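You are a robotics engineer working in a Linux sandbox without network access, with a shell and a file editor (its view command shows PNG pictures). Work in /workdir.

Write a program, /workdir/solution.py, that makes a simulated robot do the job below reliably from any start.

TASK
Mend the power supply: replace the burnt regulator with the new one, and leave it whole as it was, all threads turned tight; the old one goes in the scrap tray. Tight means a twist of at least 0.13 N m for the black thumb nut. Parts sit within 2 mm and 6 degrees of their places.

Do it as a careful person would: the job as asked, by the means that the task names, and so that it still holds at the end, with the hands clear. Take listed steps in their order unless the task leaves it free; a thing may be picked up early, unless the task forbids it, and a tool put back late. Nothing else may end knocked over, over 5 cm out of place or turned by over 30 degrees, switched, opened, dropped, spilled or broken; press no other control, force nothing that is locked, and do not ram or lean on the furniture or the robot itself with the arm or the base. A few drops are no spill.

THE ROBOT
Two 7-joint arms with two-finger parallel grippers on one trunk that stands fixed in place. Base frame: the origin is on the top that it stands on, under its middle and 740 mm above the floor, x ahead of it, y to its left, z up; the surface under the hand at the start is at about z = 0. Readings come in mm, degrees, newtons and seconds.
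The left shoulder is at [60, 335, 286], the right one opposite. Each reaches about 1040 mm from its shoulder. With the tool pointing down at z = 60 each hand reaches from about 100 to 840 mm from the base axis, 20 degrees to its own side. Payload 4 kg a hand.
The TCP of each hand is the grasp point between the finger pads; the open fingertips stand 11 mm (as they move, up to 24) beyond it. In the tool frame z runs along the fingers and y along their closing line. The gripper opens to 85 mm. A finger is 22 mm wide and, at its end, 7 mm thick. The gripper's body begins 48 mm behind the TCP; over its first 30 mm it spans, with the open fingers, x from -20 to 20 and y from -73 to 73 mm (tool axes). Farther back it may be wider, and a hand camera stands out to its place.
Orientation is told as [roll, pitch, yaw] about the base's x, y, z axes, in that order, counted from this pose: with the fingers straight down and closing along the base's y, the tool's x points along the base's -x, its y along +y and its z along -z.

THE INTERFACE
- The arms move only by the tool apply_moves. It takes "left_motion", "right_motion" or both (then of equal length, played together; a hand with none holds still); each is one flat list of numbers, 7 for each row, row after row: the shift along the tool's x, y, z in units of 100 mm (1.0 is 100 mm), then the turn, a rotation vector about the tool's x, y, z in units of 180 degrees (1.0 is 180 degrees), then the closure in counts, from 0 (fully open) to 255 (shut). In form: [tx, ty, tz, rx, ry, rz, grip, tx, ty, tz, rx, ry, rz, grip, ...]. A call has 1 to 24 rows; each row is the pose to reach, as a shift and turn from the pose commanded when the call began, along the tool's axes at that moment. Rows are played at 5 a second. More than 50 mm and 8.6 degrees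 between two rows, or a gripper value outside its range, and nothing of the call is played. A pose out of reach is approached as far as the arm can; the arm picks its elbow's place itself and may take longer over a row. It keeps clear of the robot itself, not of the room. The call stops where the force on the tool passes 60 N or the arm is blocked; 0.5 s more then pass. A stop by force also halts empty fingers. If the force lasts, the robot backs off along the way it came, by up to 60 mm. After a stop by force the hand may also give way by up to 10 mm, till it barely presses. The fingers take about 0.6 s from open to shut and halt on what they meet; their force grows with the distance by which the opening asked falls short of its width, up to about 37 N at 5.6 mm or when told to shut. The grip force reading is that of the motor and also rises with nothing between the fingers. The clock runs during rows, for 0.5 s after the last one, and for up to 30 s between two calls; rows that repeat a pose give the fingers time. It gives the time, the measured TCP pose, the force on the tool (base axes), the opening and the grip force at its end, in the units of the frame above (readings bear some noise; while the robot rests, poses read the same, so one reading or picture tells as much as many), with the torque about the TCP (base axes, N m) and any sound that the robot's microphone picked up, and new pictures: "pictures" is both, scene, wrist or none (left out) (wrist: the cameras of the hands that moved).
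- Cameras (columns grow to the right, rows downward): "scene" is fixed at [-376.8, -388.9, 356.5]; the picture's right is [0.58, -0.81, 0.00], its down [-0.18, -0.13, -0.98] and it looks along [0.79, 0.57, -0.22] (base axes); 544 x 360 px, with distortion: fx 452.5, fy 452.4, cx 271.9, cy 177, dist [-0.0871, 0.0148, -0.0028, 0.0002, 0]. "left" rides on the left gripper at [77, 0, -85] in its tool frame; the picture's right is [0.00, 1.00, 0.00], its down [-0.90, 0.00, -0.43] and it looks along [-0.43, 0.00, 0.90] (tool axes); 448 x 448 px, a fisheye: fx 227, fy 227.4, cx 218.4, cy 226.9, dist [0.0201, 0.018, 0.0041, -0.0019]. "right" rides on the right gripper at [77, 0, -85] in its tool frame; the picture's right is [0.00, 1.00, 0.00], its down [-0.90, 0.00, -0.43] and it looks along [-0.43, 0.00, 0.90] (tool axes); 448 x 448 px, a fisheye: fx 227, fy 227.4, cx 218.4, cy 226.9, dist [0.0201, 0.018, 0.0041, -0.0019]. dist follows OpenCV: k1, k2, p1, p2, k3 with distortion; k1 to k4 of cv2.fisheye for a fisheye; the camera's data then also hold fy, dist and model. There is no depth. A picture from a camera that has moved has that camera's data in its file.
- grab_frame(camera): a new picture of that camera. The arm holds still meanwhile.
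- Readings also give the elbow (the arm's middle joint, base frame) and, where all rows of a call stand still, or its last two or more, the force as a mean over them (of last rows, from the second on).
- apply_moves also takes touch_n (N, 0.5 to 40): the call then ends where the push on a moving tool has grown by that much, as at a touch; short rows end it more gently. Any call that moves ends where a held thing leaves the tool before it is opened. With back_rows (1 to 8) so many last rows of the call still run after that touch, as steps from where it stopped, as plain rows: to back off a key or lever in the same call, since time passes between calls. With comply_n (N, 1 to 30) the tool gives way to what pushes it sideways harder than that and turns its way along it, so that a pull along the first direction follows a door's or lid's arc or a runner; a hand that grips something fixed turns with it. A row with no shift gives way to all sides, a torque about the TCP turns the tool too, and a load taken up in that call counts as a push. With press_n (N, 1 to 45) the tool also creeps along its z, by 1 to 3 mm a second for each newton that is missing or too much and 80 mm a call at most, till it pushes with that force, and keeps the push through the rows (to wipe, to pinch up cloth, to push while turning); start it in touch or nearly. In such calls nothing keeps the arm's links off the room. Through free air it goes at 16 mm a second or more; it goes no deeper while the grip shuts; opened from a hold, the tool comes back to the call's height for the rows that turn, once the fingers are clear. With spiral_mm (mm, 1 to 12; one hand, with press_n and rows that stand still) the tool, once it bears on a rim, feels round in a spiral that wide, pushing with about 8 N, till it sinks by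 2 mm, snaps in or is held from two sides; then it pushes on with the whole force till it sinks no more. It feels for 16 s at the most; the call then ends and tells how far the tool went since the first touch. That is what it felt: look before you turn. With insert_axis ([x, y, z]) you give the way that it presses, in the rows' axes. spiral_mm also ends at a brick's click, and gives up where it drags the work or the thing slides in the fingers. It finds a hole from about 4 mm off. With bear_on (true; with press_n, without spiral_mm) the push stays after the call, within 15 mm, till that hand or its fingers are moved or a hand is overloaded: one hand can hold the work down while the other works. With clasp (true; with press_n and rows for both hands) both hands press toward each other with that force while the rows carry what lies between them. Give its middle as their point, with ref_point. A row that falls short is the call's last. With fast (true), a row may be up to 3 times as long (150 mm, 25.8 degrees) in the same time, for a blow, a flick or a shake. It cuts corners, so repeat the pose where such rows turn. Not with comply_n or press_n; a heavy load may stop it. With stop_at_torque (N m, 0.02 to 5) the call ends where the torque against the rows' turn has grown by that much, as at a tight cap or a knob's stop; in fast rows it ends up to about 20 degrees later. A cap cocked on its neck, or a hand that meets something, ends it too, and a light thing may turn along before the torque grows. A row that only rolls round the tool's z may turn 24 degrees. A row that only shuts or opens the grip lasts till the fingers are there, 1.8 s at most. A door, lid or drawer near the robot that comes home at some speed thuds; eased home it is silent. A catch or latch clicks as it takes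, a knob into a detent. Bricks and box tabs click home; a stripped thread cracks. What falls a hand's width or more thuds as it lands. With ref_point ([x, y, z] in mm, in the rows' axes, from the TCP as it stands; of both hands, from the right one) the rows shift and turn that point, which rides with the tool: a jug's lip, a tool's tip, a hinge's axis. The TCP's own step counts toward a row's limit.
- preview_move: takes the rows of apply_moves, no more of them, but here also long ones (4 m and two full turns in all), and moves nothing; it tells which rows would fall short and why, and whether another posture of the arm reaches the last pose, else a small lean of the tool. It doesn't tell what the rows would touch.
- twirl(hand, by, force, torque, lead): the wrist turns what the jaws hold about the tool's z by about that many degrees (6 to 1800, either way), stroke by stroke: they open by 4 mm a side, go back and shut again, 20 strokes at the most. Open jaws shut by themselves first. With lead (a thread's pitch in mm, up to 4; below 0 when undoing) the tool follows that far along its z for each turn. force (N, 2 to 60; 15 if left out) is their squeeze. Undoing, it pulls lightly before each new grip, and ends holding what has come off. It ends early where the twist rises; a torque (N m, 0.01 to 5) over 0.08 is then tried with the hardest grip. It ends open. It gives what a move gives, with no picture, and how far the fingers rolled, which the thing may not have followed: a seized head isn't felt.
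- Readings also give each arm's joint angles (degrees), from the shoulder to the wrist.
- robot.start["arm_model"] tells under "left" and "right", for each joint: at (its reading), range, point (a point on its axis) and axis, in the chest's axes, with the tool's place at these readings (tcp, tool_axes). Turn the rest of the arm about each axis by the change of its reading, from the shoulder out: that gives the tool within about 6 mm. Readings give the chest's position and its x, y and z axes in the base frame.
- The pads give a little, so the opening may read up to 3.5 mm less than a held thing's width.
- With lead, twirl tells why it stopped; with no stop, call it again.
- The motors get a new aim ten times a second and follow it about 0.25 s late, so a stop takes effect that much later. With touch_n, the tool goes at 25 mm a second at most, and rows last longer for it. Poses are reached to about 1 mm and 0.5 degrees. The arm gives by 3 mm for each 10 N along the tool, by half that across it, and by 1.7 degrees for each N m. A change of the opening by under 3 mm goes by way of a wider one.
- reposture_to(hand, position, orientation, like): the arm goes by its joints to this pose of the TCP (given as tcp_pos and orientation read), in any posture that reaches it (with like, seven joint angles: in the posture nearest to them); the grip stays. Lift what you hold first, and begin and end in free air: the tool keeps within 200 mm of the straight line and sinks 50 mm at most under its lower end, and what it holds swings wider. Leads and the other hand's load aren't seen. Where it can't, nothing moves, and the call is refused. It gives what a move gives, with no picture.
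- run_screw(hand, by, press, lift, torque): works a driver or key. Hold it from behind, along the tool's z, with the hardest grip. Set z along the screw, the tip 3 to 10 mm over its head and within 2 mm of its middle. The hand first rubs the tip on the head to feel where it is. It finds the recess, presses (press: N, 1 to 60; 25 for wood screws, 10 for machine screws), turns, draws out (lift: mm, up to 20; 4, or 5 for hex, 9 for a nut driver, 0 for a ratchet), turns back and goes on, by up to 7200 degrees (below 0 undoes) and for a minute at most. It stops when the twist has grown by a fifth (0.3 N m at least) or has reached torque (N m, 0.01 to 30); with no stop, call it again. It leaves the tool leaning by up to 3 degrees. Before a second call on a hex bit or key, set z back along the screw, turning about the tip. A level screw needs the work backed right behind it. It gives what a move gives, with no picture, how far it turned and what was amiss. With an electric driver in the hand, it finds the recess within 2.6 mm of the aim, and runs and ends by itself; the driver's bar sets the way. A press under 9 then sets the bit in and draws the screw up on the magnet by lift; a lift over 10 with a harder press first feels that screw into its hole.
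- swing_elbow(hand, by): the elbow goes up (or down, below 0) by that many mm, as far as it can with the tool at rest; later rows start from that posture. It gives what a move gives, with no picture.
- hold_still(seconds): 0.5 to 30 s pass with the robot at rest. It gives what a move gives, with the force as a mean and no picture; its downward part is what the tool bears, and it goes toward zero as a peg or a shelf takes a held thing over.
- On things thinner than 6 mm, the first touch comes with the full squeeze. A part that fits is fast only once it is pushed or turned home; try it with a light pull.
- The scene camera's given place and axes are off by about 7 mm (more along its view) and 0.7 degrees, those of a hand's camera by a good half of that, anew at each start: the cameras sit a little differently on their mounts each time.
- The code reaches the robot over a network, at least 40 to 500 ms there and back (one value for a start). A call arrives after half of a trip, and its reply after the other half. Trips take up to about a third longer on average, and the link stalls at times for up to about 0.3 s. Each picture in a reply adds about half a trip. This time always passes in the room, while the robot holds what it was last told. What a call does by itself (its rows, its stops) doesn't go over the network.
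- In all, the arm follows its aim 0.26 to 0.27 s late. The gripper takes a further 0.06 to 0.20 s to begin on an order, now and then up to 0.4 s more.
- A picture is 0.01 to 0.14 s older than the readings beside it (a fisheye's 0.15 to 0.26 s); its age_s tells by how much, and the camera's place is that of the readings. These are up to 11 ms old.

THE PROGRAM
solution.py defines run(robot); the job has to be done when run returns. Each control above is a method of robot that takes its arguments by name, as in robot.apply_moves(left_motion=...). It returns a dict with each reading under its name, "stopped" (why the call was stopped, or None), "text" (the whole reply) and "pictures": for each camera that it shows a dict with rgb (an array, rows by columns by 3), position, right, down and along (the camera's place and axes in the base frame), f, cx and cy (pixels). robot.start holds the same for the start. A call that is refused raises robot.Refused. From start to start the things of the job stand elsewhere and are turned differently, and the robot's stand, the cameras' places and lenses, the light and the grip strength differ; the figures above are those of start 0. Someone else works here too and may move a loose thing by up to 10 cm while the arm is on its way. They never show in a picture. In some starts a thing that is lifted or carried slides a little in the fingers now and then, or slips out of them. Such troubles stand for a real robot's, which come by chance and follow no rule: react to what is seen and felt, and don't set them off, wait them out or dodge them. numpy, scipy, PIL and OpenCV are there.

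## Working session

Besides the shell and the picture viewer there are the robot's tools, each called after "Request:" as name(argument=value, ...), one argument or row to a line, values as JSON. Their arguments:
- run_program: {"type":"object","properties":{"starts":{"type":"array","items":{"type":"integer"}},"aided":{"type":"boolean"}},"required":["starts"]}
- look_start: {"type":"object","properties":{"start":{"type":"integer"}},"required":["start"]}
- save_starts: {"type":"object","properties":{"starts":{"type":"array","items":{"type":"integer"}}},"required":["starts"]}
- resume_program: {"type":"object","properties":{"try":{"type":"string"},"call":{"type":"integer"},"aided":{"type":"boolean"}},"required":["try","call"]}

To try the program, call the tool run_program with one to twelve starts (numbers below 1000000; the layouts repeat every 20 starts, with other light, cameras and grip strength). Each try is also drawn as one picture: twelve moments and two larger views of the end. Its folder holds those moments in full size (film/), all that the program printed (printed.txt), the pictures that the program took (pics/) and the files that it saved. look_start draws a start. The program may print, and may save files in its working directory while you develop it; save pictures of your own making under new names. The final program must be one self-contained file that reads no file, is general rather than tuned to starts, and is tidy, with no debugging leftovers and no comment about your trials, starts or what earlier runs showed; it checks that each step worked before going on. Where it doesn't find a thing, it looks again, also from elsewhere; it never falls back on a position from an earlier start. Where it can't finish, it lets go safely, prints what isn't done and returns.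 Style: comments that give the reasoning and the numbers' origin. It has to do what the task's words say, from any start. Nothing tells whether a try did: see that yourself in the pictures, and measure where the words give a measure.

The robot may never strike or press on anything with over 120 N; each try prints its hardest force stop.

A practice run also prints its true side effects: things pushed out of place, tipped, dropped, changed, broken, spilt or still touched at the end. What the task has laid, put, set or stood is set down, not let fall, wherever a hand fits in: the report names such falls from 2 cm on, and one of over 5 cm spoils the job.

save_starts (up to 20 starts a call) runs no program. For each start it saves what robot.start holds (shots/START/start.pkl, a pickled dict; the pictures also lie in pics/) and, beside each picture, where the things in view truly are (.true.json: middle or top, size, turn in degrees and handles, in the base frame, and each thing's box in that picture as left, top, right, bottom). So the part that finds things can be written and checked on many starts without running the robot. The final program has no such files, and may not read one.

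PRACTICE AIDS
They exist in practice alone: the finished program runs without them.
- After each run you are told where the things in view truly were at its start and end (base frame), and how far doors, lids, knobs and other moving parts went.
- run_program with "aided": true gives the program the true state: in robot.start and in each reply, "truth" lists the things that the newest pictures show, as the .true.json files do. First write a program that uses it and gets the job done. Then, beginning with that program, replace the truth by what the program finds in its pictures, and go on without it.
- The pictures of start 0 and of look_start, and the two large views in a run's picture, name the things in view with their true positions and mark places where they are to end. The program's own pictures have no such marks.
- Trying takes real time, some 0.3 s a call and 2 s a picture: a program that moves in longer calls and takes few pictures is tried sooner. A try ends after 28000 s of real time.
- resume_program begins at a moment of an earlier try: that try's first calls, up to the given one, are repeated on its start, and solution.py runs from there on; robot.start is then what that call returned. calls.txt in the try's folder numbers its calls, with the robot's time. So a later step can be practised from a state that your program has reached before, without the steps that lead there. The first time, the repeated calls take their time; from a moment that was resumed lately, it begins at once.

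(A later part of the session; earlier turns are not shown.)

```bash
cd /workdir/dev; ls; awk 'length>120{print FILENAME":"FNR": "$0}' p[0-4]_*.py; cat build.sh
```

```text
build.sh
ds.py
e1.py
e10.py
e11.py
e12.py
e13.py
e14.py
e15.py
e16.py
e17.py
e18.py
e19.py
e2.py
e20.py
e21.py
e22.py
e23.py
e24.py
e25.py
e26.py
e27.py
e28.py
e29.py
e3.py
e4.py
e5.py
e6.py
e7.py
e8.py
e9.py
ed.py
elb.py
elb2.py
fall.py
g1.py
g2.py
g3.py
g4.py
geo.py
hunts.py
lg.sh
lib0.py
lk.py
mont.py
p0_head.py
p1_vision.py
p2_things.py
p3_arm.py
p4_job.py
reg.py
rum.py
rum2.py
rum3.py
rum4.py
t1.py
t10.py
t11.py
t12.py
t13.py
t14.py
t15.py
t16.py
t17.py
t18.py
t19.py
t2.py
t20.py
t21.py
t3.py
t4.py
t5.py
t6.py
t7.py
t8.py
t9.py
tools.py
x_boom.py
x_drop.py
x_drop2.py
x_nut.py
x_post.py
x_tight.py
z_debug.py
p2_things.py:306:                 hits += sum((view.has_tint(points, tint) & view.sees(points, self, [(self.shape, T)])).sum() for view in views)
p2_things.py:327:     return tuple(np.clip(np.round((points[..., i] - CORNER[i]) / CELL).astype(int), 0, CELLS.shape[i] - 1) for i in (0, 1))
p2_things.py:354:         out = np.maximum(np.abs(x * np.cos(yaw) + y * np.sin(yaw)) - half_x, np.abs(y * np.cos(yaw) - x * np.sin(yaw)) - half_y)
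p2_things.py:439:         middles = self.random.choice(places, count, p=likely / likely.sum()) + self.random.uniform(-1.5, 1.5, (count, 3))
p2_things.py:459:             merit = np.bincount(which, gain[way, row, column], len(middles)) - 8 * ~view.has_tint(middles, self.part.tint)
p2_things.py:487:                 tried = rated(Rotation.from_rotvec(step[:, 3:] / self.radius).as_matrix() @ turns, middles + step[:, :3])
p3_arm.py:43:         self.tool[:3, :3] = Rotation.from_euler("xyz", self.reading("orientation"), degrees=True).as_matrix() @ TOOL_DOWN
p3_arm.py:65:         cosines = ((wrist[..., 2] - SHOULDER_Z) / span, (span ** 2 + UPPER_ARM ** 2 - FOREARM ** 2) / (2 * span * UPPER_ARM),
p3_arm.py:72:         angles = -self.bearing(wrist), slope - lift, 0 * span, bend, roll + 180 * back, np.where(back, -flex, flex), spin + 180 * back
p3_arm.py:115:                 poses.append(tool_pose(point, yaw_of(start) + share * sweep) @ twist(lean_a + share * (lean_b - lean_a)))
p3_arm.py:184:         return all(self._note(self.robot.apply_moves(**self._rows(some), **options), None if "press_n" in options else some[-1])
p4_job.py:126:                 stands = [arm.watching(arm.facing((*thing.pose[:2, 3], z), turn)) for z, turn in ((220, -70), (270, 70))] + stands
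p4_job.py:142:             stands = (arm.facing((*T[:2, 3] + inward * (MIDDLE - T[:2, 3]), z), share * turn) for inward, share, z in ways)
p4_job.py:174:         known = part.recognise(max(views, key=lambda view: len(view.visible_edges(part, T))), T) if tilt_of(T) < 20 else T
p4_job.py:264:         points = np.vstack([apply(arm.grip.rest, arm.part.body())] + [apply(hand, hand_points(arm.grip)) for hand in hands])
p4_job.py:531:         found = max((fit([view], nut, raised(seat, dz), (0.3, 0.3, 5, 0, 0, 0)) for dz in (0, 2, 4)), key=lambda found: found.score)
#!/bin/bash
# build.sh [final | extra python lines]
cd /workdir/dev
if [ "$1" = final ]; then cat p[0-4]_*.py > ../solution.py; else cat p[0-4]_*.py z_debug.py > ../solution.py; echo "$1" >> ../solution.py; fi
python3 -m py_compile ../solution.py && (python3 -m pyflakes ../solution.py 2>/dev/null | head); wc -l ../solution.py
```

```bash
cd /workdir/dev; cat p0_head.py p1_vision.py
```

```text
"""Mend the power supply: swap its burnt regulator for the new one and close it again.

The leaflet builds the supply in the order regulator, heat sink, fan, cover, two thumb nuts. The
parts come off in the reverse order, wait on free spots of the bench, and go back the way round
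they were. All seeing is done with the hand cameras: a thing is first picked out by its tint, then
a model of its edges is fitted to the picture. A held part is measured in the same picture as the
case, so neither a camera error nor a slide in the fingers spoils the aim. Every step is checked,
and is repeated from a fresh look if something has moved, slipped or is in the way.

Units are mm, degrees, N and N m.
"""

from collections import namedtuple
from contextlib import contextmanager, suppress
from itertools import product

import cv2
import numpy as np
from scipy import ndimage
from scipy.spatial.transform import Rotation
# --------------------------------------------------------------------------
# Poses: 4x4 matrices, mm and degrees
# --------------------------------------------------------------------------

TOOL_DOWN = np.diag([-1.0, 1.0, -1.0])  # tool axes at roll = pitch = yaw = 0


def pose(xyz=(0, 0, 0), yaw=0.0):
    """An upright frame at xyz, turned by yaw about the vertical."""
    c, s = np.cos(np.radians(yaw)), np.sin(np.radians(yaw))
    return np.array([[c, -s, 0, xyz[0]], [s, c, 0, xyz[1]], [0, 0, 1, xyz[2]], [0, 0, 0, 1.0]])


def twist(v):
    """The pose for a shift v[:3] and a rotation vector v[3:]."""
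    T = np.eye(4)
    T[:3, :3] = cv2.Rodrigues(np.radians(np.asarray(v[3:], float)))[0]
    T[:3, 3] = v[:3]
    return T


def untwist(T):
    return np.r_[T[:3, 3], Rotation.from_matrix(T[:3, :3]).as_rotvec(degrees=True)]


def inv(T):
    out = np.eye(4)
    out[:3, :3] = T[:3, :3].T
    out[:3, 3] = -T[:3, :3].T @ T[:3, 3]
    return out


def apply(T, points):
    return np.asarray(points, float) @ T[:3, :3].T + T[:3, 3]


def pitched(angle):
    return twist((0, 0, 0, 0, angle, 0))


def raised(T, dz):
    return pose((0, 0, dz)) @ T


def yaw_of(T):
    """Heading of a part or of the tool, taken from its y axis (both have it level)."""
    return float(np.degrees(np.arctan2(-T[0, 1], T[1, 1])))


def tilt_of(T):
    return float(np.degrees(np.arccos(np.clip(T[2, 2], -1, 1))))


def leans(tool):
    return tilt_of(tool) < 165


def wrap(angle):
    return (angle + 180.0) % 360.0 - 180.0


def upright(T, z=0.0):
    """A thing at T, stood level at height z."""
    return pose((T[0, 3], T[1, 3], z), yaw_of(T))


def apart(A, B):
    """The level distance between two poses."""
    return float(np.linalg.norm(A[:2, 3] - B[:2, 3]))


def tool_pose(xyz, yaw):
    """The tool pointing straight down."""
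    T = pose(xyz, yaw)
    T[:3, :3] = T[:3, :3] @ TOOL_DOWN
    return T


def tip_reach(gap):
    """How far the fingertips stand beyond the TCP (measured by touching the table)."""
    return float(np.interp(gap, [0, 11, 25, 38.5, 52, 65, 85], [23.9, 24.3, 23.9, 22.7, 20.5, 17.7, 10.9]))


# --------------------------------------------------------------------------
# Shapes: what a camera can see of a thing
# --------------------------------------------------------------------------

UP, DOWN, OUT = (0.0, 0.0, 1.0), (0.0, 0.0, -1.0), None  # OUT stands for a side face's own normal
TOP, SIDE, BOTTOM = (UP, OUT), (OUT, OUT), (OUT, DOWN)  # the faces that meet at a level edge


class Shape:
    """Points along a thing's edges, and solid blocks that hide what lies behind them.

    Each point has the edge's direction, the normals of the faces to its left and right, and a
    shade: +1 if the left is the brighter side, -1 if the darker, 0 if that depends on the
    background. An edge shows if either face looks at the camera. A rounded or all-black one shows
    only as a skyline, when just one does; its shade is then that of the thing itself.
    """

    def __init__(self):
        self.table = np.zeros((0, 14))
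        self.blocks = np.zeros((0, 2, 3))

    def _add(self, points, along, faces, shade, skyline):
        columns = [np.broadcast_to(column, points.shape) for column in (points, along, *faces)]
        self.table = np.vstack([self.table, np.hstack(columns + [np.tile((shade, skyline), (len(points), 1))])])

    def line(self, a, b, faces=(UP, UP), shade=0, skyline=False, margin=2.0, step=3.0):
        a, b = np.array(a, float), np.array(b, float)
        length = np.linalg.norm(b - a)
        at = np.linspace(margin, length - margin, max(2, round((length - 2 * margin) / step) + 1))
        self._add(a + np.outer(at, b - a) / length, (b - a) / length, faces, shade, skyline)

    def rectangle(self, half_x, half_y, z, faces, **more):
        """Four level edges of a box, counter-clockwise."""
        corners = [(half_x, -half_y, z), (half_x, half_y, z), (-half_x, half_y, z), (-half_x, -half_y, z)]
        for i, out in enumerate([(1, 0, 0), (0, 1, 0), (-1, 0, 0), (0, -1, 0)]):
            self.line(corners[i], corners[(i + 1) % 4], [face or out for face in faces], **more)

    def uprights(self, half_x, half_y, z0, z1, **more):
        """The four upright edges of a box, as skylines."""
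        for x in (-1, 1):
            for y in (-1, 1):
                corner = (x * half_x, y * half_y)
                self.line((*corner, z0), (*corner, z1), [(x, 0, 0), (0, y, 0)], skyline=True, **more)

    def circle(self, x, y, z, radius, faces=(UP, UP), shade=0, skyline=False):
        """A level circle, counter-clockwise."""
        at = np.linspace(0, 2 * np.pi, max(8, round(np.pi * radius)), endpoint=False)
        out = np.stack([np.cos(at), np.sin(at), 0 * at], 1)
        self._add((x, y, z) + radius * out, np.cross(UP, out), [face or out for face in faces], shade, skyline)

    def flank(self, radius, z0, z1):
        """The two straight skylines of a cylinder, from whichever side it is seen."""
        outs = [pose(yaw=yaw)[:3, 0] for yaw in range(0, 361, 15)]
        for a, b in zip(outs, outs[1:]):
            self.line(radius * b + (0, 0, z0), radius * b + (0, 0, z1), (a, b), skyline=True)

    def block(self, half_x, half_y, z0, z1, x=0.0, y=0.0):
        self.blocks = np.vstack([self.blocks, [[[x - half_x, y - half_y, z0], [x + half_x, y + half_y, z1]]]])

    def holds(self, points):
        """Whether any of the points is in a block, or within a millimetre of one."""
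        return any(np.all((points > low - 1) & (points < high + 1), -1).any() for low, high in self.blocks)

    def join(self, other, offset):
        self.table = np.vstack([self.table, other.table + np.r_[offset, np.zeros(11)]])
        self.blocks = np.vstack([self.blocks, other.blocks + offset])


def facing(table, eye):
    """Which of a shape's edge points are turned to an eye (or to each of several), and their shades."""
    to_eye = eye[..., None, :] - table[:, :3]
    to_eye /= np.linalg.norm(to_eye, axis=-1, keepdims=True)
    along, left, right = (np.einsum("...ij,ij->...i", to_eye, table[:, i:i + 3]) for i in (3, 6, 9))
    left, right, skyline = left > 0.12, right > 0.12, table[:, 13] > 0  # under 7 degrees, a face is too thin
    shown = np.where(skyline, left ^ right, left | right) & (np.abs(along) < 0.88)  # seen end on, an edge is a dot
    return shown, np.where(skyline & right, -1, 1) * table[:, 12]


def hand_shape(gap):
    """The gripper as blocks in the tool frame: pads, the links behind them, and the body."""
    shape, tip = Shape(), tip_reach(gap)
    for side in (-1, 1):
        shape.block(12.5, 8, tip - 45, tip + 1, y=side * (gap / 2 + 7))
        shape.block(14, 25, tip - 70, tip - 40, y=side * (gap / 2 + 24))
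        shape.block(21, 25, -100, tip - 50, y=side * (gap / 2 + 22))
    shape.block(22, 50, -100, tip - 60 - 0.3 * (85 - gap))
    return shape


# --------------------------------------------------------------------------
# Pictures and fitting shapes to them
# --------------------------------------------------------------------------

class View:
    """One picture of a hand's fisheye camera.

    mount is the camera's calibrated correction of its given place, shared by all its pictures.
    hiders maps the hand and the things on the table to (shape, pose): they can hide an edge.
    mat is the colour of the bench mat to this camera, against which all tints are judged.
    """

    def __init__(self, picture, mount, hiders, mat=None):
        self.rgb = picture["rgb"].astype(np.float32)
        self.given = np.eye(4)
        axes = np.array([picture["right"], picture["down"], picture["along"]], float).T
        self.given[:3, :3] = Rotation.from_matrix(axes).as_matrix()
        self.given[:3, 3] = picture["position"]
        self.focal = np.array([picture["f"], picture["fy"]], float)
        self.centre = np.array([picture["cx"], picture["cy"]], float)
        self.dist = np.array(picture["dist"], float)
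        self.mount, self.hiders = mount, hiders
        self.mat = self._commonest_green() if mat is None else mat

    def _commonest_green(self):
        rgb = self.rgb.reshape(-1, 3)
        return np.median(rgb[(rgb[:, 1] > 1.15 * rgb[:, 0]) & (rgb[:, 1] > rgb[:, 2]) & (rgb[:, 1] > 50)], axis=0)

    def camera(self):
        return self.given @ twist(self.mount)

    def pixels(self, points):
        """Pixels of points in the camera's frame (OpenCV's fisheye model)."""
        r = np.hypot(points[..., 0], points[..., 1]) + 1e-9
        angle = np.minimum(np.arctan2(r, points[..., 2]), 1.5)
        k, a2 = self.dist, angle * angle
        bent = angle * (1 + a2 * (k[0] + a2 * (k[1] + a2 * (k[2] + a2 * k[3]))))
        return points[..., :2] * (bent / r)[..., None] * self.focal + self.centre

    def project(self, points):
        return self.pixels(apply(inv(self.camera()), points))

    def sees(self, points, but=None, also=()):
        """Which base-frame points lie in the lens's round image and behind no hider (but one)."""
        px = self.project(points)
        seen = np.all((px > 6) & (px < np.array(self.rgb.shape[1::-1]) - 7), -1)
        seen &= np.linalg.norm(px - self.centre, axis=-1) < 1.08 * self.focal[0]
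        eye = self.camera()[:3, 3]
        for shape, T in [hider for key, hider in self.hiders.items() if key is not but] + list(also):
            start = apply(inv(T), eye)
            ray = (apply(inv(T), points[seen]) - start + 1e-9).T.copy()
            hidden = np.zeros(ray.shape[1], bool)
            for low, high in shape.blocks:
                a, b = (low - start)[:, None] / ray, (high - start)[:, None] / ray
                enter, leave = np.minimum(a, b).max(0), np.maximum(a, b).min(0)
                hidden |= (enter < leave) & (leave > 0) & (enter < 0.99)
            seen[seen] = ~hidden
        return seen

    def colours(self, px):
        flat = np.float32(px).reshape(-1, 1, 2)
        rgb = [cv2.remap(self.rgb, some, None, cv2.INTER_CUBIC, borderMode=cv2.BORDER_REPLICATE)
               for some in np.array_split(flat, len(flat) // 30000 + 1)]  # remap's own limit
        return np.concatenate(rgb).reshape(px.shape[:-1] + (3,))

    def has_tint(self, points, tint):
        """Which points show a tint. Log ratios to the mat cancel the camera's gain and cast.

        Grey things have about 0.4 more red against green than the mat, and the tray has 2 more.
        Shadow dims the mat by up to 0.9. The blue cover counts as dark, like its slots and handle.
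        """
        ratio = np.log((np.maximum(self.colours(self.project(points)), 0) + 6) / (self.mat + 6))
        light = ratio[..., 1]
        red, blue = ratio[..., 0] - light, ratio[..., 2] - light
        mat = (np.hypot(red, blue) < 0.19) & (light > -1.0)
        return {
            "mat": mat,
            "solid": ~mat,
            "green": red < 0.15,
            "red": red > 0.95,
            "pale": (red > 0.19) & (red < 0.8) & (light > -0.55),
            "dark": ~mat & (red < 0.95) & ((light < -0.55) | (blue > red + 0.15)),
        }[tint]

    def edge_distances(self, things):
        """For each of eight directions, how far each pixel is from a colour step that way
        (of a tenth or more) that none of the known things accounts for."""
        smooth = cv2.GaussianBlur(np.log(self.rgb + 25), None, 0.7)
        dx, dy = (np.int16(500 * cv2.Sobel(smooth, -1, *order)) for order in ((1, 0), (0, 1)))
        edge = cv2.Canny(dx, dy, 100, 200, L2gradient=True)
        doubled = np.angle(((dx + 1j * dy) ** 2).sum(2), deg=True)  # so that opposite steps count as alike
        for thing in things:
            table = self.visible_edges(thing, thing.pose)
            dashes = self.project(apply(thing.pose, table[:, None, :3] + table[:, None, 3:6] * [[-2], [2]]))
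            cv2.polylines(edge, np.int32(np.round(dashes)), False, 0, thickness=2)
        return np.stack([ndimage.distance_transform_edt((edge == 0) | (np.abs(wrap(doubled - way)) > 45))
                         for way in range(0, 360, 45)])

    def visible_edges(self, thing, T):
        shown, shade = facing(thing.shape.table, apply(inv(T), self.camera()[:3, 3]))
        table = np.c_[thing.shape.table[:, :6], shade][shown]
        return table[self.sees(apply(T, table[:, :3]), but=thing, also=[(thing.shape, T)])]


class Edges:
    """For each visible edge point of a thing, the picture's colour steps within reach px of it."""

    KEEP = 4  # candidates for each point

    def __init__(self, view, thing, T, reach):
        table = view.visible_edges(thing, T)
        self.view, self.points = view, table[:, :3]
        self.px = view.project(apply(T, self.points))
        along = view.project(apply(T, self.points + 0.2 * table[:, 3:6])) - self.px
        along /= np.linalg.norm(along, axis=1, keepdims=True) + 1e-9
        self.normal = np.stack([along[:, 1], -along[:, 0]], 1)  # to the edge's left
        # The shapes are true to about 0.6 mm, which close by is more than the picture's 0.9 px.
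        distance = np.linalg.norm(T[:3, 3] + (0, 0, thing.size[2] / 2) - view.camera()[:3, 3])
        self.slack = max(0.9, 0.6 * view.focal[0] / distance)
        self.offset = self.strength = np.zeros((0, self.KEEP))
        if not len(table):
            return
        at = np.arange(-reach - 1.5, reach + 1.6, 0.5)
        across = self.px[:, None] + at[None, :, None] * self.normal[:, None]
        profile = sum(view.colours(across + k * along[:, None]) for k in (-1, 0, 1)) / 3
        step = profile[:, 2:] - profile[:, :-2]
        size = np.linalg.norm(step, axis=2)
        size[step.sum(2) * table[:, 6:] < 0] = 0
        left, mid, right = size[:, :-2], size[:, 1:-1], size[:, 2:]
        # Steps are weighed against the brightness around them, so that shadow does not hide them.
        contrast = mid / (profile[:, 2:-2].mean(2) + 25)
        contrast[(mid < left) | (mid <= right) | (contrast < 0.05)] = 0
        exact = at[2:-2] + 0.25 * (left - right) / np.minimum(left - 2 * mid + right, -1e-6)
        best = np.argsort(-contrast, axis=1)[:, :self.KEEP]
        self.offset = np.take_along_axis(exact, best, 1)
        self.strength = np.minimum(np.take_along_axis(contrast, best, 1) / 0.25, 1)

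    def place(self, T, camera):
        """Where the points fall along their normals if the thing is at T."""
        return ((self.view.pixels(apply(inv(camera) @ T, self.points)) - self.px) * self.normal).sum(1)

    def match(self, placed, scale):
        """Each point's miss against its likeliest candidate, and a robust weight for it."""
        miss = self.offset - placed[:, None]
        weight = self.strength / (1 + (miss / scale) ** 2) ** 2
        best = weight.argmax(1)[:, None]
        return np.take_along_axis(miss, best, 1)[:, 0], np.take_along_axis(weight, best, 1)[:, 0]


# A fitted pose; the share of the visible edge points that lie on a clear colour step; their number;
# and their mean weight, which tells near misses from hits.
Fit = namedtuple("Fit", "pose score count closeness")

FLAT = (30, 30, 0, 0, 0, 30)  # a thing that stands on a known level: x, y and yaw are free
ROUGH = (30, 30, 6, 1, 1, 30)  # the same, to a camera whose place is not calibrated yet
SLID = (0, 0, 6, 0, 0, 0)
FREE = (3, 3, 3, 10, 10, 10)
MOUNT_SPREAD = (4, 4, 4, 0.5, 0.5, 0.5)  # a little over the stated error of a hand camera's place


def fit(views, thing, T, spread=FLAT, reaches=(5, 2.5), calibrate=False):
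    """Move a thing's shape from the pose T until its edges lie on the pictures' colour steps.

    spread tells how far the thing may plausibly be from T, along and about its own axes (0 holds
    that axis). With calibrate, the camera's mount is fitted too, and changed in place.
    """
    mount = views[0].mount
    spread = np.r_[spread, MOUNT_SPREAD if calibrate else np.zeros(6)]
    free = np.flatnonzero(spread)
    x = np.r_[np.zeros(6), mount]

    def placed(x):
        at, on_hand = T @ twist(x[:6]), twist(x[6:])
        return [e.place(at, e.view.given @ on_hand) for e in edges]

    for reach in reaches:
        edges = [Edges(view, thing, T @ twist(x[:6]), reach) for view in views]
        now = placed(x)
        nudged = [np.concatenate(placed(x + 0.01 * np.eye(12)[i])) for i in free]
        slopes = (np.stack(nudged, 1) - np.concatenate(now)[:, None]) / 0.01
        for scale in np.geomspace(0.8 * reach, 0.2 * reach + 0.2, 6):
            miss, weight = map(np.concatenate, zip(*[e.match(p, scale) for e, p in zip(edges, now)]))
            normal = slopes.T @ (slopes * weight[:, None]) + np.diag(spread[free] ** -2.0)
            x[free] += np.linalg.solve(normal, slopes.T @ (weight * miss) - x[free] / spread[free] ** 2)
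            now = placed(x)
        mount[:] = x[6:]
    weight = np.concatenate([e.match(p, e.slack)[1] for e, p in zip(edges, now)])
    enough = max(len(weight), 30)
    return Fit(T @ twist(x[:6]), (weight > 0.3).sum() / enough, len(weight), weight.sum() / enough)


def best_fit(view, thing, T, spread, drops=(0,)):
    """Fit from several starts, because rows of fins and slots also match when shifted.
    Of fits that are about as good, the one nearest to T wins."""
    shifts = [(0, 0)] + [(-4, 0), (4, 0)] * (spread[0] > 1) + [(0, -4), (0, 4)] * (spread[1] > 1)
    starts = [T @ pose((*shift, -drop)) for drop in drops for shift in shifts]
    best = max((fit([view], thing, start, spread) for start in starts),
               key=lambda found: found.score - 0.01 * np.linalg.norm(untwist(inv(T) @ found.pose)))
    return fit([view], thing, best.pose, spread, reaches=(2.5,))
```

```bash
cd /workdir/dev; cat -n p2_things.py | sed -n 1,300p
```

```text
     1	
     2	
     3	# --------------------------------------------------------------------------
     4	# The things of the job. Sizes were measured by fitting edges to close pictures from several
     5	# sides. A thing's origin is under its middle; all parts sit in the case with its x along theirs.
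     6	# --------------------------------------------------------------------------
     7	
     8	
     9	RING = np.array([pose(yaw=yaw)[:2, 0] for yaw in range(0, 360, 10)])
    10	
    11	
    12	class Thing:
    13	    """size: half length, half width, height. patch: a prism of one tint by which it is picked out,
    14	    as (tint, half length, half width, lower z, upper z). It looks alike when turned by symmetry."""
    15	
    16	    symmetry = 180
    17	    sure = 0.62  # true fits score 0.7 and more, chance ones seldom over 0.55
    18	    lost = False  # it has fallen or lies askew; pose is where it was last known to be
    19	
    20	    def __init__(self):
    21	        self.pose = None
    22	        self.shape = Shape()
    23	        self.outline(self.shape)
    24	
    25	    def recognise(self, view, T):
    26	        """The pose of a fitted look-alike if it is this thing, turned as near as may be to its last."""
    27	        turn = 0 if self.pose is None else wrap(yaw_of(self.pose) - yaw_of(T))
    28	        return T @ pose(yaw=self.symmetry * round(turn / self.symmetry))
    29	
    30	
    31	PLAY = 14  # the fingers open this much wider than a part
    32	
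    33	# Two faces that the fingers can close on: the turn of their line from the part's y, their distance,
    34	# their half length and z range, and whether the part can stand on edge with that line level.
    35	Hold = namedtuple("Hold", "yaw width half low high stands", defaults=[True])
    36	
    37	# The tool's pose in a part's frame and the width between the fingers. A plain grip suits the case.
    38	# rest is how the part can be set down with it: upright, on edge, or still upside down.
    39	Grip = namedtuple("Grip", "pose width plain rest", defaults=[True, np.eye(4)])
    40	
    41	# The hand can lean so far with its camera down and up before it touches the bench: a quarter turn.
    42	LEANS = (-30, 60)
    43	
    44	
    45	def hand_points(grip):
    46	    """The hand's underside (tool frame), with the fingers anywhere between open and on the part."""
    47	    near, far, tip = grip.width / 2 + 1.5, min(grip.width + PLAY, 85) / 2 + 8, tip_reach(grip.width)
    48	    slabs = [(-11, 11, near, far, tip), (-11, 11, near, far, tip - 15), (-14, 14, far, far + 22, -15),
    49	             (-20, 20, 0, 73, -48), (60, 100, 0, 25, -70)]  # fingers, their links, the body, the camera
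    50	    if not grip.plain:
    51	        slabs += [(-48, 48, 0, 48, z) for z in range(-110, -340, -45)]  # the wrist
    52	    return np.array([(x, side * y, z) for x0, x1, y0, y1, z in slabs
    53	                     for x in np.linspace(x0, x1, 5) for y in np.linspace(y0, y1, 3) for side in (-1, 1)])
    54	
    55	
    56	def way_out(tool):
    57	    """The shift that takes the fingers a millimetre up along the faces between them."""
    58	    up = UP - tool[2, 1] * tool[:3, 1]
    59	    return up / up[2]
    60	
    61	
    62	class Part(Thing):
    63	    """seat: its place in the case. lead: how far above the seat it meets its guides. tips: the
    64	    height of the fingertips in a plain grip. badge: the radius and tint of a ring that only its top shows."""
    65	
    66	    play_in_hand = (6, 0.5, 6, 0, 0, 0.3)  # the pads hold its y, and one picture tells a small tilt poorly
    67	    seated = False
    68	    stand_off = 0  # held, it hides what lies below it from the camera unless the hand stands so far back
    69	    tint, badge = "solid", None
    70	
    71	    def body(self):
    72	        """Points all through the box that it fills."""
    73	        return np.mgrid[-1:1:9j, -1:1:5j, 0:1:3j].reshape(3, -1).T * self.size
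    74	
    75	    def middle(self):
    76	        return apply(self.pose, (0, 0, self.size[2] / 2))
    77	
    78	    def turns(self):
    79	        return range(0, 360, 180 if self.symmetry >= 90 else 15)
    80	
    81	    def plain_grips(self):
    82	        """Only the first hold, from straight above, leaves the hand room in the case."""
    83	        yaw, width = self.holds[0][:2]
    84	        return [Grip(tool_pose((0, 0, self.tips + tip_reach(width)), yaw + turn), width) for turn in self.turns()]
    85	
    86	    def other_grips(self, quarters):
    87	        """Grips that get it away from a neighbour or right it. It can be set down with them so many
    88	        quarter turns from upright. For each side that the hand can come from, the firmest are first."""
    89	        def suits(grip):
    90	            """The hand is clear of the part, and lets it come within 5 mm of the bench."""
    91	            points = apply(grip.pose, hand_points(grip))
    92	            return not self.shape.holds(points) and apply(grip.rest, points)[:, 2].min() > -5
    93	
    94	        for hold, turn, lean in product(self.holds, self.turns(), (0, 30, *LEANS)):
    95	            middle = pose((0, 0, (hold.low + hold.high) / 2), hold.yaw + turn)
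    96	            rest = middle @ pitched(-90 * quarters) @ inv(middle)
    97	            rest = raised(rest, -apply(rest, self.body())[:, 2].min())
    98	            way = pitched(90 * quarters + lean)
    99	            # A big face is taken 12 mm within the side or corner that is nearest to the hand.
   100	            aim = np.clip(2 * way[:3, 2], -1, 1) * np.maximum([hold.half - 12, 0, (hold.high - hold.low) / 2 - 12], 0)
   101	            tools = [middle @ pose(aim) @ way @ tool_pose((aside, 0, tip_reach(hold.width) - depth), 0)
   102	                     for depth in (8, 5, 2, -1, -4) for aside in (0, -7, 7)]
   103	            if hold.stands or quarters % 2 == 0:
   104	                yield filter(suits, [Grip(tool, hold.width, False, rest) for tool in tools])
   105	
   106	    def right_way(self, views, T):
   107	        """T, or T turned over if the badge says so: the outline alone fits either way up."""
   108	        if not self.badge:
   109	            return T
   110	        radius, tint = self.badge
   111	        votes = 0
   112	        for view in views:
   113	            eye = apply(inv(T), view.camera()[:3, 3])
   114	            up = eye[2] / np.linalg.norm(eye)
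   115	            ring = apply(T, np.c_[radius * RING, np.full(len(RING), self.size[2] * (up > 0))])
   116	            votes += up * (view.sees(ring) * (view.has_tint(ring, tint) - 0.5)).sum()
   117	        return T if votes >= 0 else self.turned_over(T)
   118	
   119	    def turned_over(self, T):
   120	        return T @ pose((0, 0, self.size[2])) @ pitched(180)
   121	
   122	    def look_alikes(self, T):
   123	        return [T]
   124	
   125	
   126	class Nut(Part):
   127	    size, patch, symmetry = (11.5, 11.5, 12), ("solid", 10, 10, 4, 11), 1
   128	    lead, tips, holds, tint = 7, 2.5, [Hold(0, 22, 0, 4, 12)], "dark"
   129	    play_in_hand = SLID  # it is too small for its size to tell its distance
   130	    risen, tries = 0.0, 0  # how far it is up its stud, and how often it has been set on it
   131	
   132	    def __init__(self, name, x):
   133	        super().__init__()
   134	        self.name, self.seat = name, (x, 0, 103)
   135	
   136	    def outline(self, shape):
   137	        shape.circle(0, 0, 11.3, 11, TOP, skyline=True)
   138	        shape.circle(0, 0, 3.8, 11, BOTTOM, skyline=True)
   139	        shape.flank(11, 3.8, 12)
   140	        shape.flank(6, 0, 3.8)  # the collar that it stands on
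   141	        shape.circle(0, 0, 12, 2.2, shade=-1)
   142	        shape.circle(0, 0, 0, 2.2, (DOWN, DOWN), shade=1)
   143	        shape.block(7.5, 7.5, 1, 11)
   144	
   145	    def look_alikes(self, T):
   146	        """It is spun so that its y is level. Turned over, only its rim is a little lower."""
   147	        T = T @ pose(yaw=np.degrees(np.arctan2(T[2, 1], T[2, 0])))
   148	        return [T, self.turned_over(T)]
   149	
   150	
   151	class Cover(Part):
   152	    name, size, patch = "cover", (66, 38, 72), ("dark", 66, 38, 3, 54)
   153	    seat, lead, tips, tint = (0, 0, 48), 12, 57.5, "dark"
   154	    holds = [Hold(90, 12, 22, 57, 72), Hold(0, 76, 66, 0, 55)]  # its handle, its long walls
   155	    play_in_hand = (0.5, 6, 6, 5, 0, 0.3)  # it can swing, which moves its foot far
   156	    stand_off = 70
   157	
   158	    def outline(self, shape):
   159	        shape.rectangle(65.9, 37.9, 55, TOP, step=4)
   160	        shape.rectangle(65.9, 37.9, 0, BOTTOM, step=4)
   161	        shape.rectangle(64.2, 36.2, 0, (DOWN, DOWN), shade=1, step=6)  # the inner edge of its rim
   162	        shape.uprights(65.9, 37.9, 0, 55, step=6)
   163	        shape.rectangle(6.1, 23.7, 69, TOP, shade=-1, skyline=True, margin=4)  # the handle
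   164	        for side in (-1, 1):
   165	            for x in side * np.array([12, 18, 24, 30]):  # the air slots
   166	                shape.line((x + 1.46, -20, 55), (x + 1.46, 20, 55), shade=-1, step=9)
   167	                shape.line((x - 1.46, 20, 55), (x - 1.46, -20, 55), shade=-1, step=9)
   168	        shape.block(65, 37, 0.5, 54.5)
   169	        shape.block(5, 22, 55, 70)
   170	
   171	    def right_way(self, views, T):
   172	        """On its side, it is the handle sticking out that tells its top from its open foot."""
   173	        def handle_seen(T):
   174	            points = apply(T, [(x, y, 67) for x in (-3, 0, 3) for y in (-15, 0, 15)])
   175	            return np.mean([view.has_tint(points, "dark") for view in views])
   176	
   177	        other = T @ pose((0, 0, 55)) @ pitched(180)
   178	        return other if handle_seen(other) > handle_seen(T) + 0.25 else T
   179	
   180	
   181	class Fan(Part):
   182	    name, size, patch, symmetry = "fan", (25, 25, 15), ("solid", 25, 25, 1, 14), 90
   183	    seat, lead, tips, badge = (0, 0, 83), 7, 3, (6.5, "green")
   184	    holds = [Hold(0, 50, 25, 0, 15), Hold(90, 50, 25, 0, 15)]
   185	
   186	    def outline(self, shape):
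   187	        shape.rectangle(24.9, 24.9, 15, TOP, margin=5)
   188	        shape.rectangle(24.9, 24.9, 0, BOTTOM, margin=5)
   189	        shape.uprights(24.2, 24.2, 0, 15)
   190	        for z, face, shade in ((15, UP, 1), (0, DOWN, -1)):
   191	            shape.circle(0, 0, z, 9.6, (face, face), shade)  # the hub
   192	            for x, y in ((-20, -20), (-20, 20), (20, -20), (20, 20)):
   193	                shape.circle(x, y, z, 1.8, (face, face), -shade)
   194	        shape.block(24, 24, 0.5, 14.5)
   195	
   196	
   197	class Sink(Part):
   198	    name, size, patch = "heat sink", (39, 25, 28), ("solid", 39, 25, 0, 5)
   199	    seat, lead, tips = (0, 0, 62), 13, 3
   200	    holds = [Hold(0, 50, 25, 0, 20, stands=False), Hold(90, 50, 25, 8, 20), Hold(90, 78, 25, 0, 5)]
   201	
   202	    def outline(self, shape):
   203	        for side in (-1, 1):
   204	            shape.line((39 * side, -25, 5.3), (39 * side, 25, 5.3), (UP, (side, 0, 0)), margin=4, step=2)
   205	            shape.circle(32 * side, 0, 5.3, 2.7, SIDE, shade=-1)
   206	            shape.circle(32 * side, 0, 0, 2.7, (DOWN, DOWN), shade=1)
   207	            shape.line((-22, 25 * side, 20), (22, 25 * side, 20), (UP, (0, side, 0)), skyline=True, step=4)
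   208	            for end in (-1, 1):
   209	                shape.line((27 * end, 25 * side, 5.3), (36 * end, 25 * side, 5.3), (UP, (0, side, 0)), margin=0)
   210	        shape.rectangle(39, 25, 0, BOTTOM, skyline=True, step=4)
   211	        shape.uprights(25, 25, 6, 20)
   212	        for x in range(-24, 25, 4):  # the fins' tops
   213	            shape.line((x + 1, -12, 20.3), (x + 1, 12, 20.3), shade=1, margin=0, step=24)
   214	            shape.line((x - 1, 12, 20.3), (x - 1, -12, 20.3), shade=1, margin=0, step=24)
   215	        shape.block(38.5, 24.5, 0.5, 4.5)
   216	        shape.block(24.5, 24.5, 4, 20)
   217	
   218	
   219	class Regulator(Part):
   220	    size, patch = (20, 18, 14), ("pale", 20, 18, 14, 14)
   221	    seat, lead, tips, badge = (0, 0, 48), 6, 6.8, (15, "pale")  # the tips clear the socket's 5.6 mm rim
   222	    holds = [Hold(0, 36, 20, 0, 14), Hold(90, 40, 18, 0, 14)]
   223	
   224	    def __init__(self, burnt):
   225	        super().__init__()
   226	        self.name, self.burnt = "burnt regulator" if burnt else "new regulator", burnt
   227	
   228	    def outline(self, shape):
   229	        shape.rectangle(19.9, 17.9, 13.7, TOP, skyline=True, margin=3, step=2)
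   230	        shape.rectangle(19.9, 17.9, 12, SIDE, shade=1, margin=3, step=2)  # where the lid meets the black body
   231	        shape.rectangle(20, 17.5, 0, BOTTOM, margin=4, step=4)
   232	        shape.uprights(19.6, 17.4, 0, 12)
   233	        shape.block(19.5, 17, 0.5, 13.5)
   234	
   235	    def recognise(self, view, T):
   236	        """The burnt one has a brown stain. The new one's bold line of print lies on its +y side."""
   237	        x, y = np.meshgrid(np.arange(-13.0, 14), np.arange(-13.0, 14))
   238	        rgb = view.colours(view.project(apply(T, np.dstack([x, y, 0 * x + 14])))) + 6
   239	        brown = np.log(rgb[..., 0] / rgb[..., 2])
   240	        if (np.percentile(brown, 90) - np.percentile(brown, 10) > 0.3) != self.burnt:
   241	            return None
   242	        if self.burnt:
   243	            return super().recognise(view, T)
   244	        grey = rgb.mean(2)
   245	        ink = 1 - grey / ndimage.grey_closing(grey, size=(11, 11))
   246	        return T if ink[np.abs(y - 5) < 4].mean() > ink[np.abs(y + 5) < 4].mean() else T @ pose(yaw=180)
   247	
   248	
   249	class Tray(Thing):
   250	    name, size, patch = "scrap tray", (60, 50, 26), ("red", 59, 49, 3, 25)
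   251	    floor = 4
   252	    sure = 0.4  # its rim is faint, but its tint is unmistakable
   253	
   254	    def outline(self, shape):
   255	        shape.rectangle(59.6, 49.2, 25, TOP, margin=12, step=4)
   256	        shape.block(58, 48, 0, self.floor - 0.5)
   257	        for side in (-1, 1):
   258	            shape.block(1, 48, 0, 23, x=57 * side)
   259	            shape.block(58, 1, 0, 23, y=47 * side)
   260	
   261	    def contains(self, part):
   262	        return part.pose is not None and np.all(np.abs(apply(inv(self.pose), part.middle())) < (50, 40, 26))
   263	
   264	
   265	class Case(Thing):
   266	    """The case with the parts that are seated in it; their poses follow its own."""
   267	
   268	    name, size = "power supply", (86, 68, 120)
   269	
   270	    def __init__(self, parts):
   271	        self.parts, self.pose = parts, None
   272	        self.rebuild()
   273	
   274	    def rebuild(self):
   275	        self.shape = shape = Shape()
   276	        shape.block(84, 54, 0, 46.5)
   277	        shape.block(35, 6, 15, 32, x=37, y=-62)  # the knob and the terminals
   278	        shape.block(22, 20, 46, 52)  # the socket
   279	        shape.rectangle(85.9, 55.9, 45.3, TOP, skyline=True, margin=10, step=5)
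   280	        for side in (-1, 1):
   281	            rail = (62.6 * side, -33 * side, 61), (62.6 * side, 33 * side, 61)
   282	            shape.line(*rail, (UP, (side, 0, 0)), shade=-1, skyline=True)
   283	            shape.line((56 * side, 33.8 * side, 48.7), (-56 * side, 33.8 * side, 48.7), shade=-1, step=4)  # the board
   284	            shape.circle(52 * side, 0, 110, 1.7, TOP, shade=1, skyline=True)  # a stud's tip
   285	            shape.block(1.5, 1.5, 48, 108, x=52 * side)
   286	            shape.block(1.5, 1.5, 48, 73, x=32 * side)  # a post for the heat sink
   287	            shape.block(1.2, 35, 46, 59, x=61.3 * side)
   288	            for y in (-22, 22):  # the capacitors' bright tops
   289	                shape.circle(49.5 * side, y, 67.2, 5, shade=1)
   290	                shape.block(4.5, 4.5, 48, 66, x=49.5 * side, y=y)
   291	        inside = [part for part in self.parts if part.seated]
   292	        for part in inside:
   293	            shape.join(part.shape, part.seat)
   294	        closed = any(isinstance(part, Cover) for part in inside)
   295	        self.patch = ("dark", 66, 38, 51, 102) if closed else ("solid", 86, 56, 3, 45)
   296	
   297	    def seat_of(self, part):
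   298	        return self.pose @ pose(part.seat)
   299	
   300	    def find_front(self, views):
```

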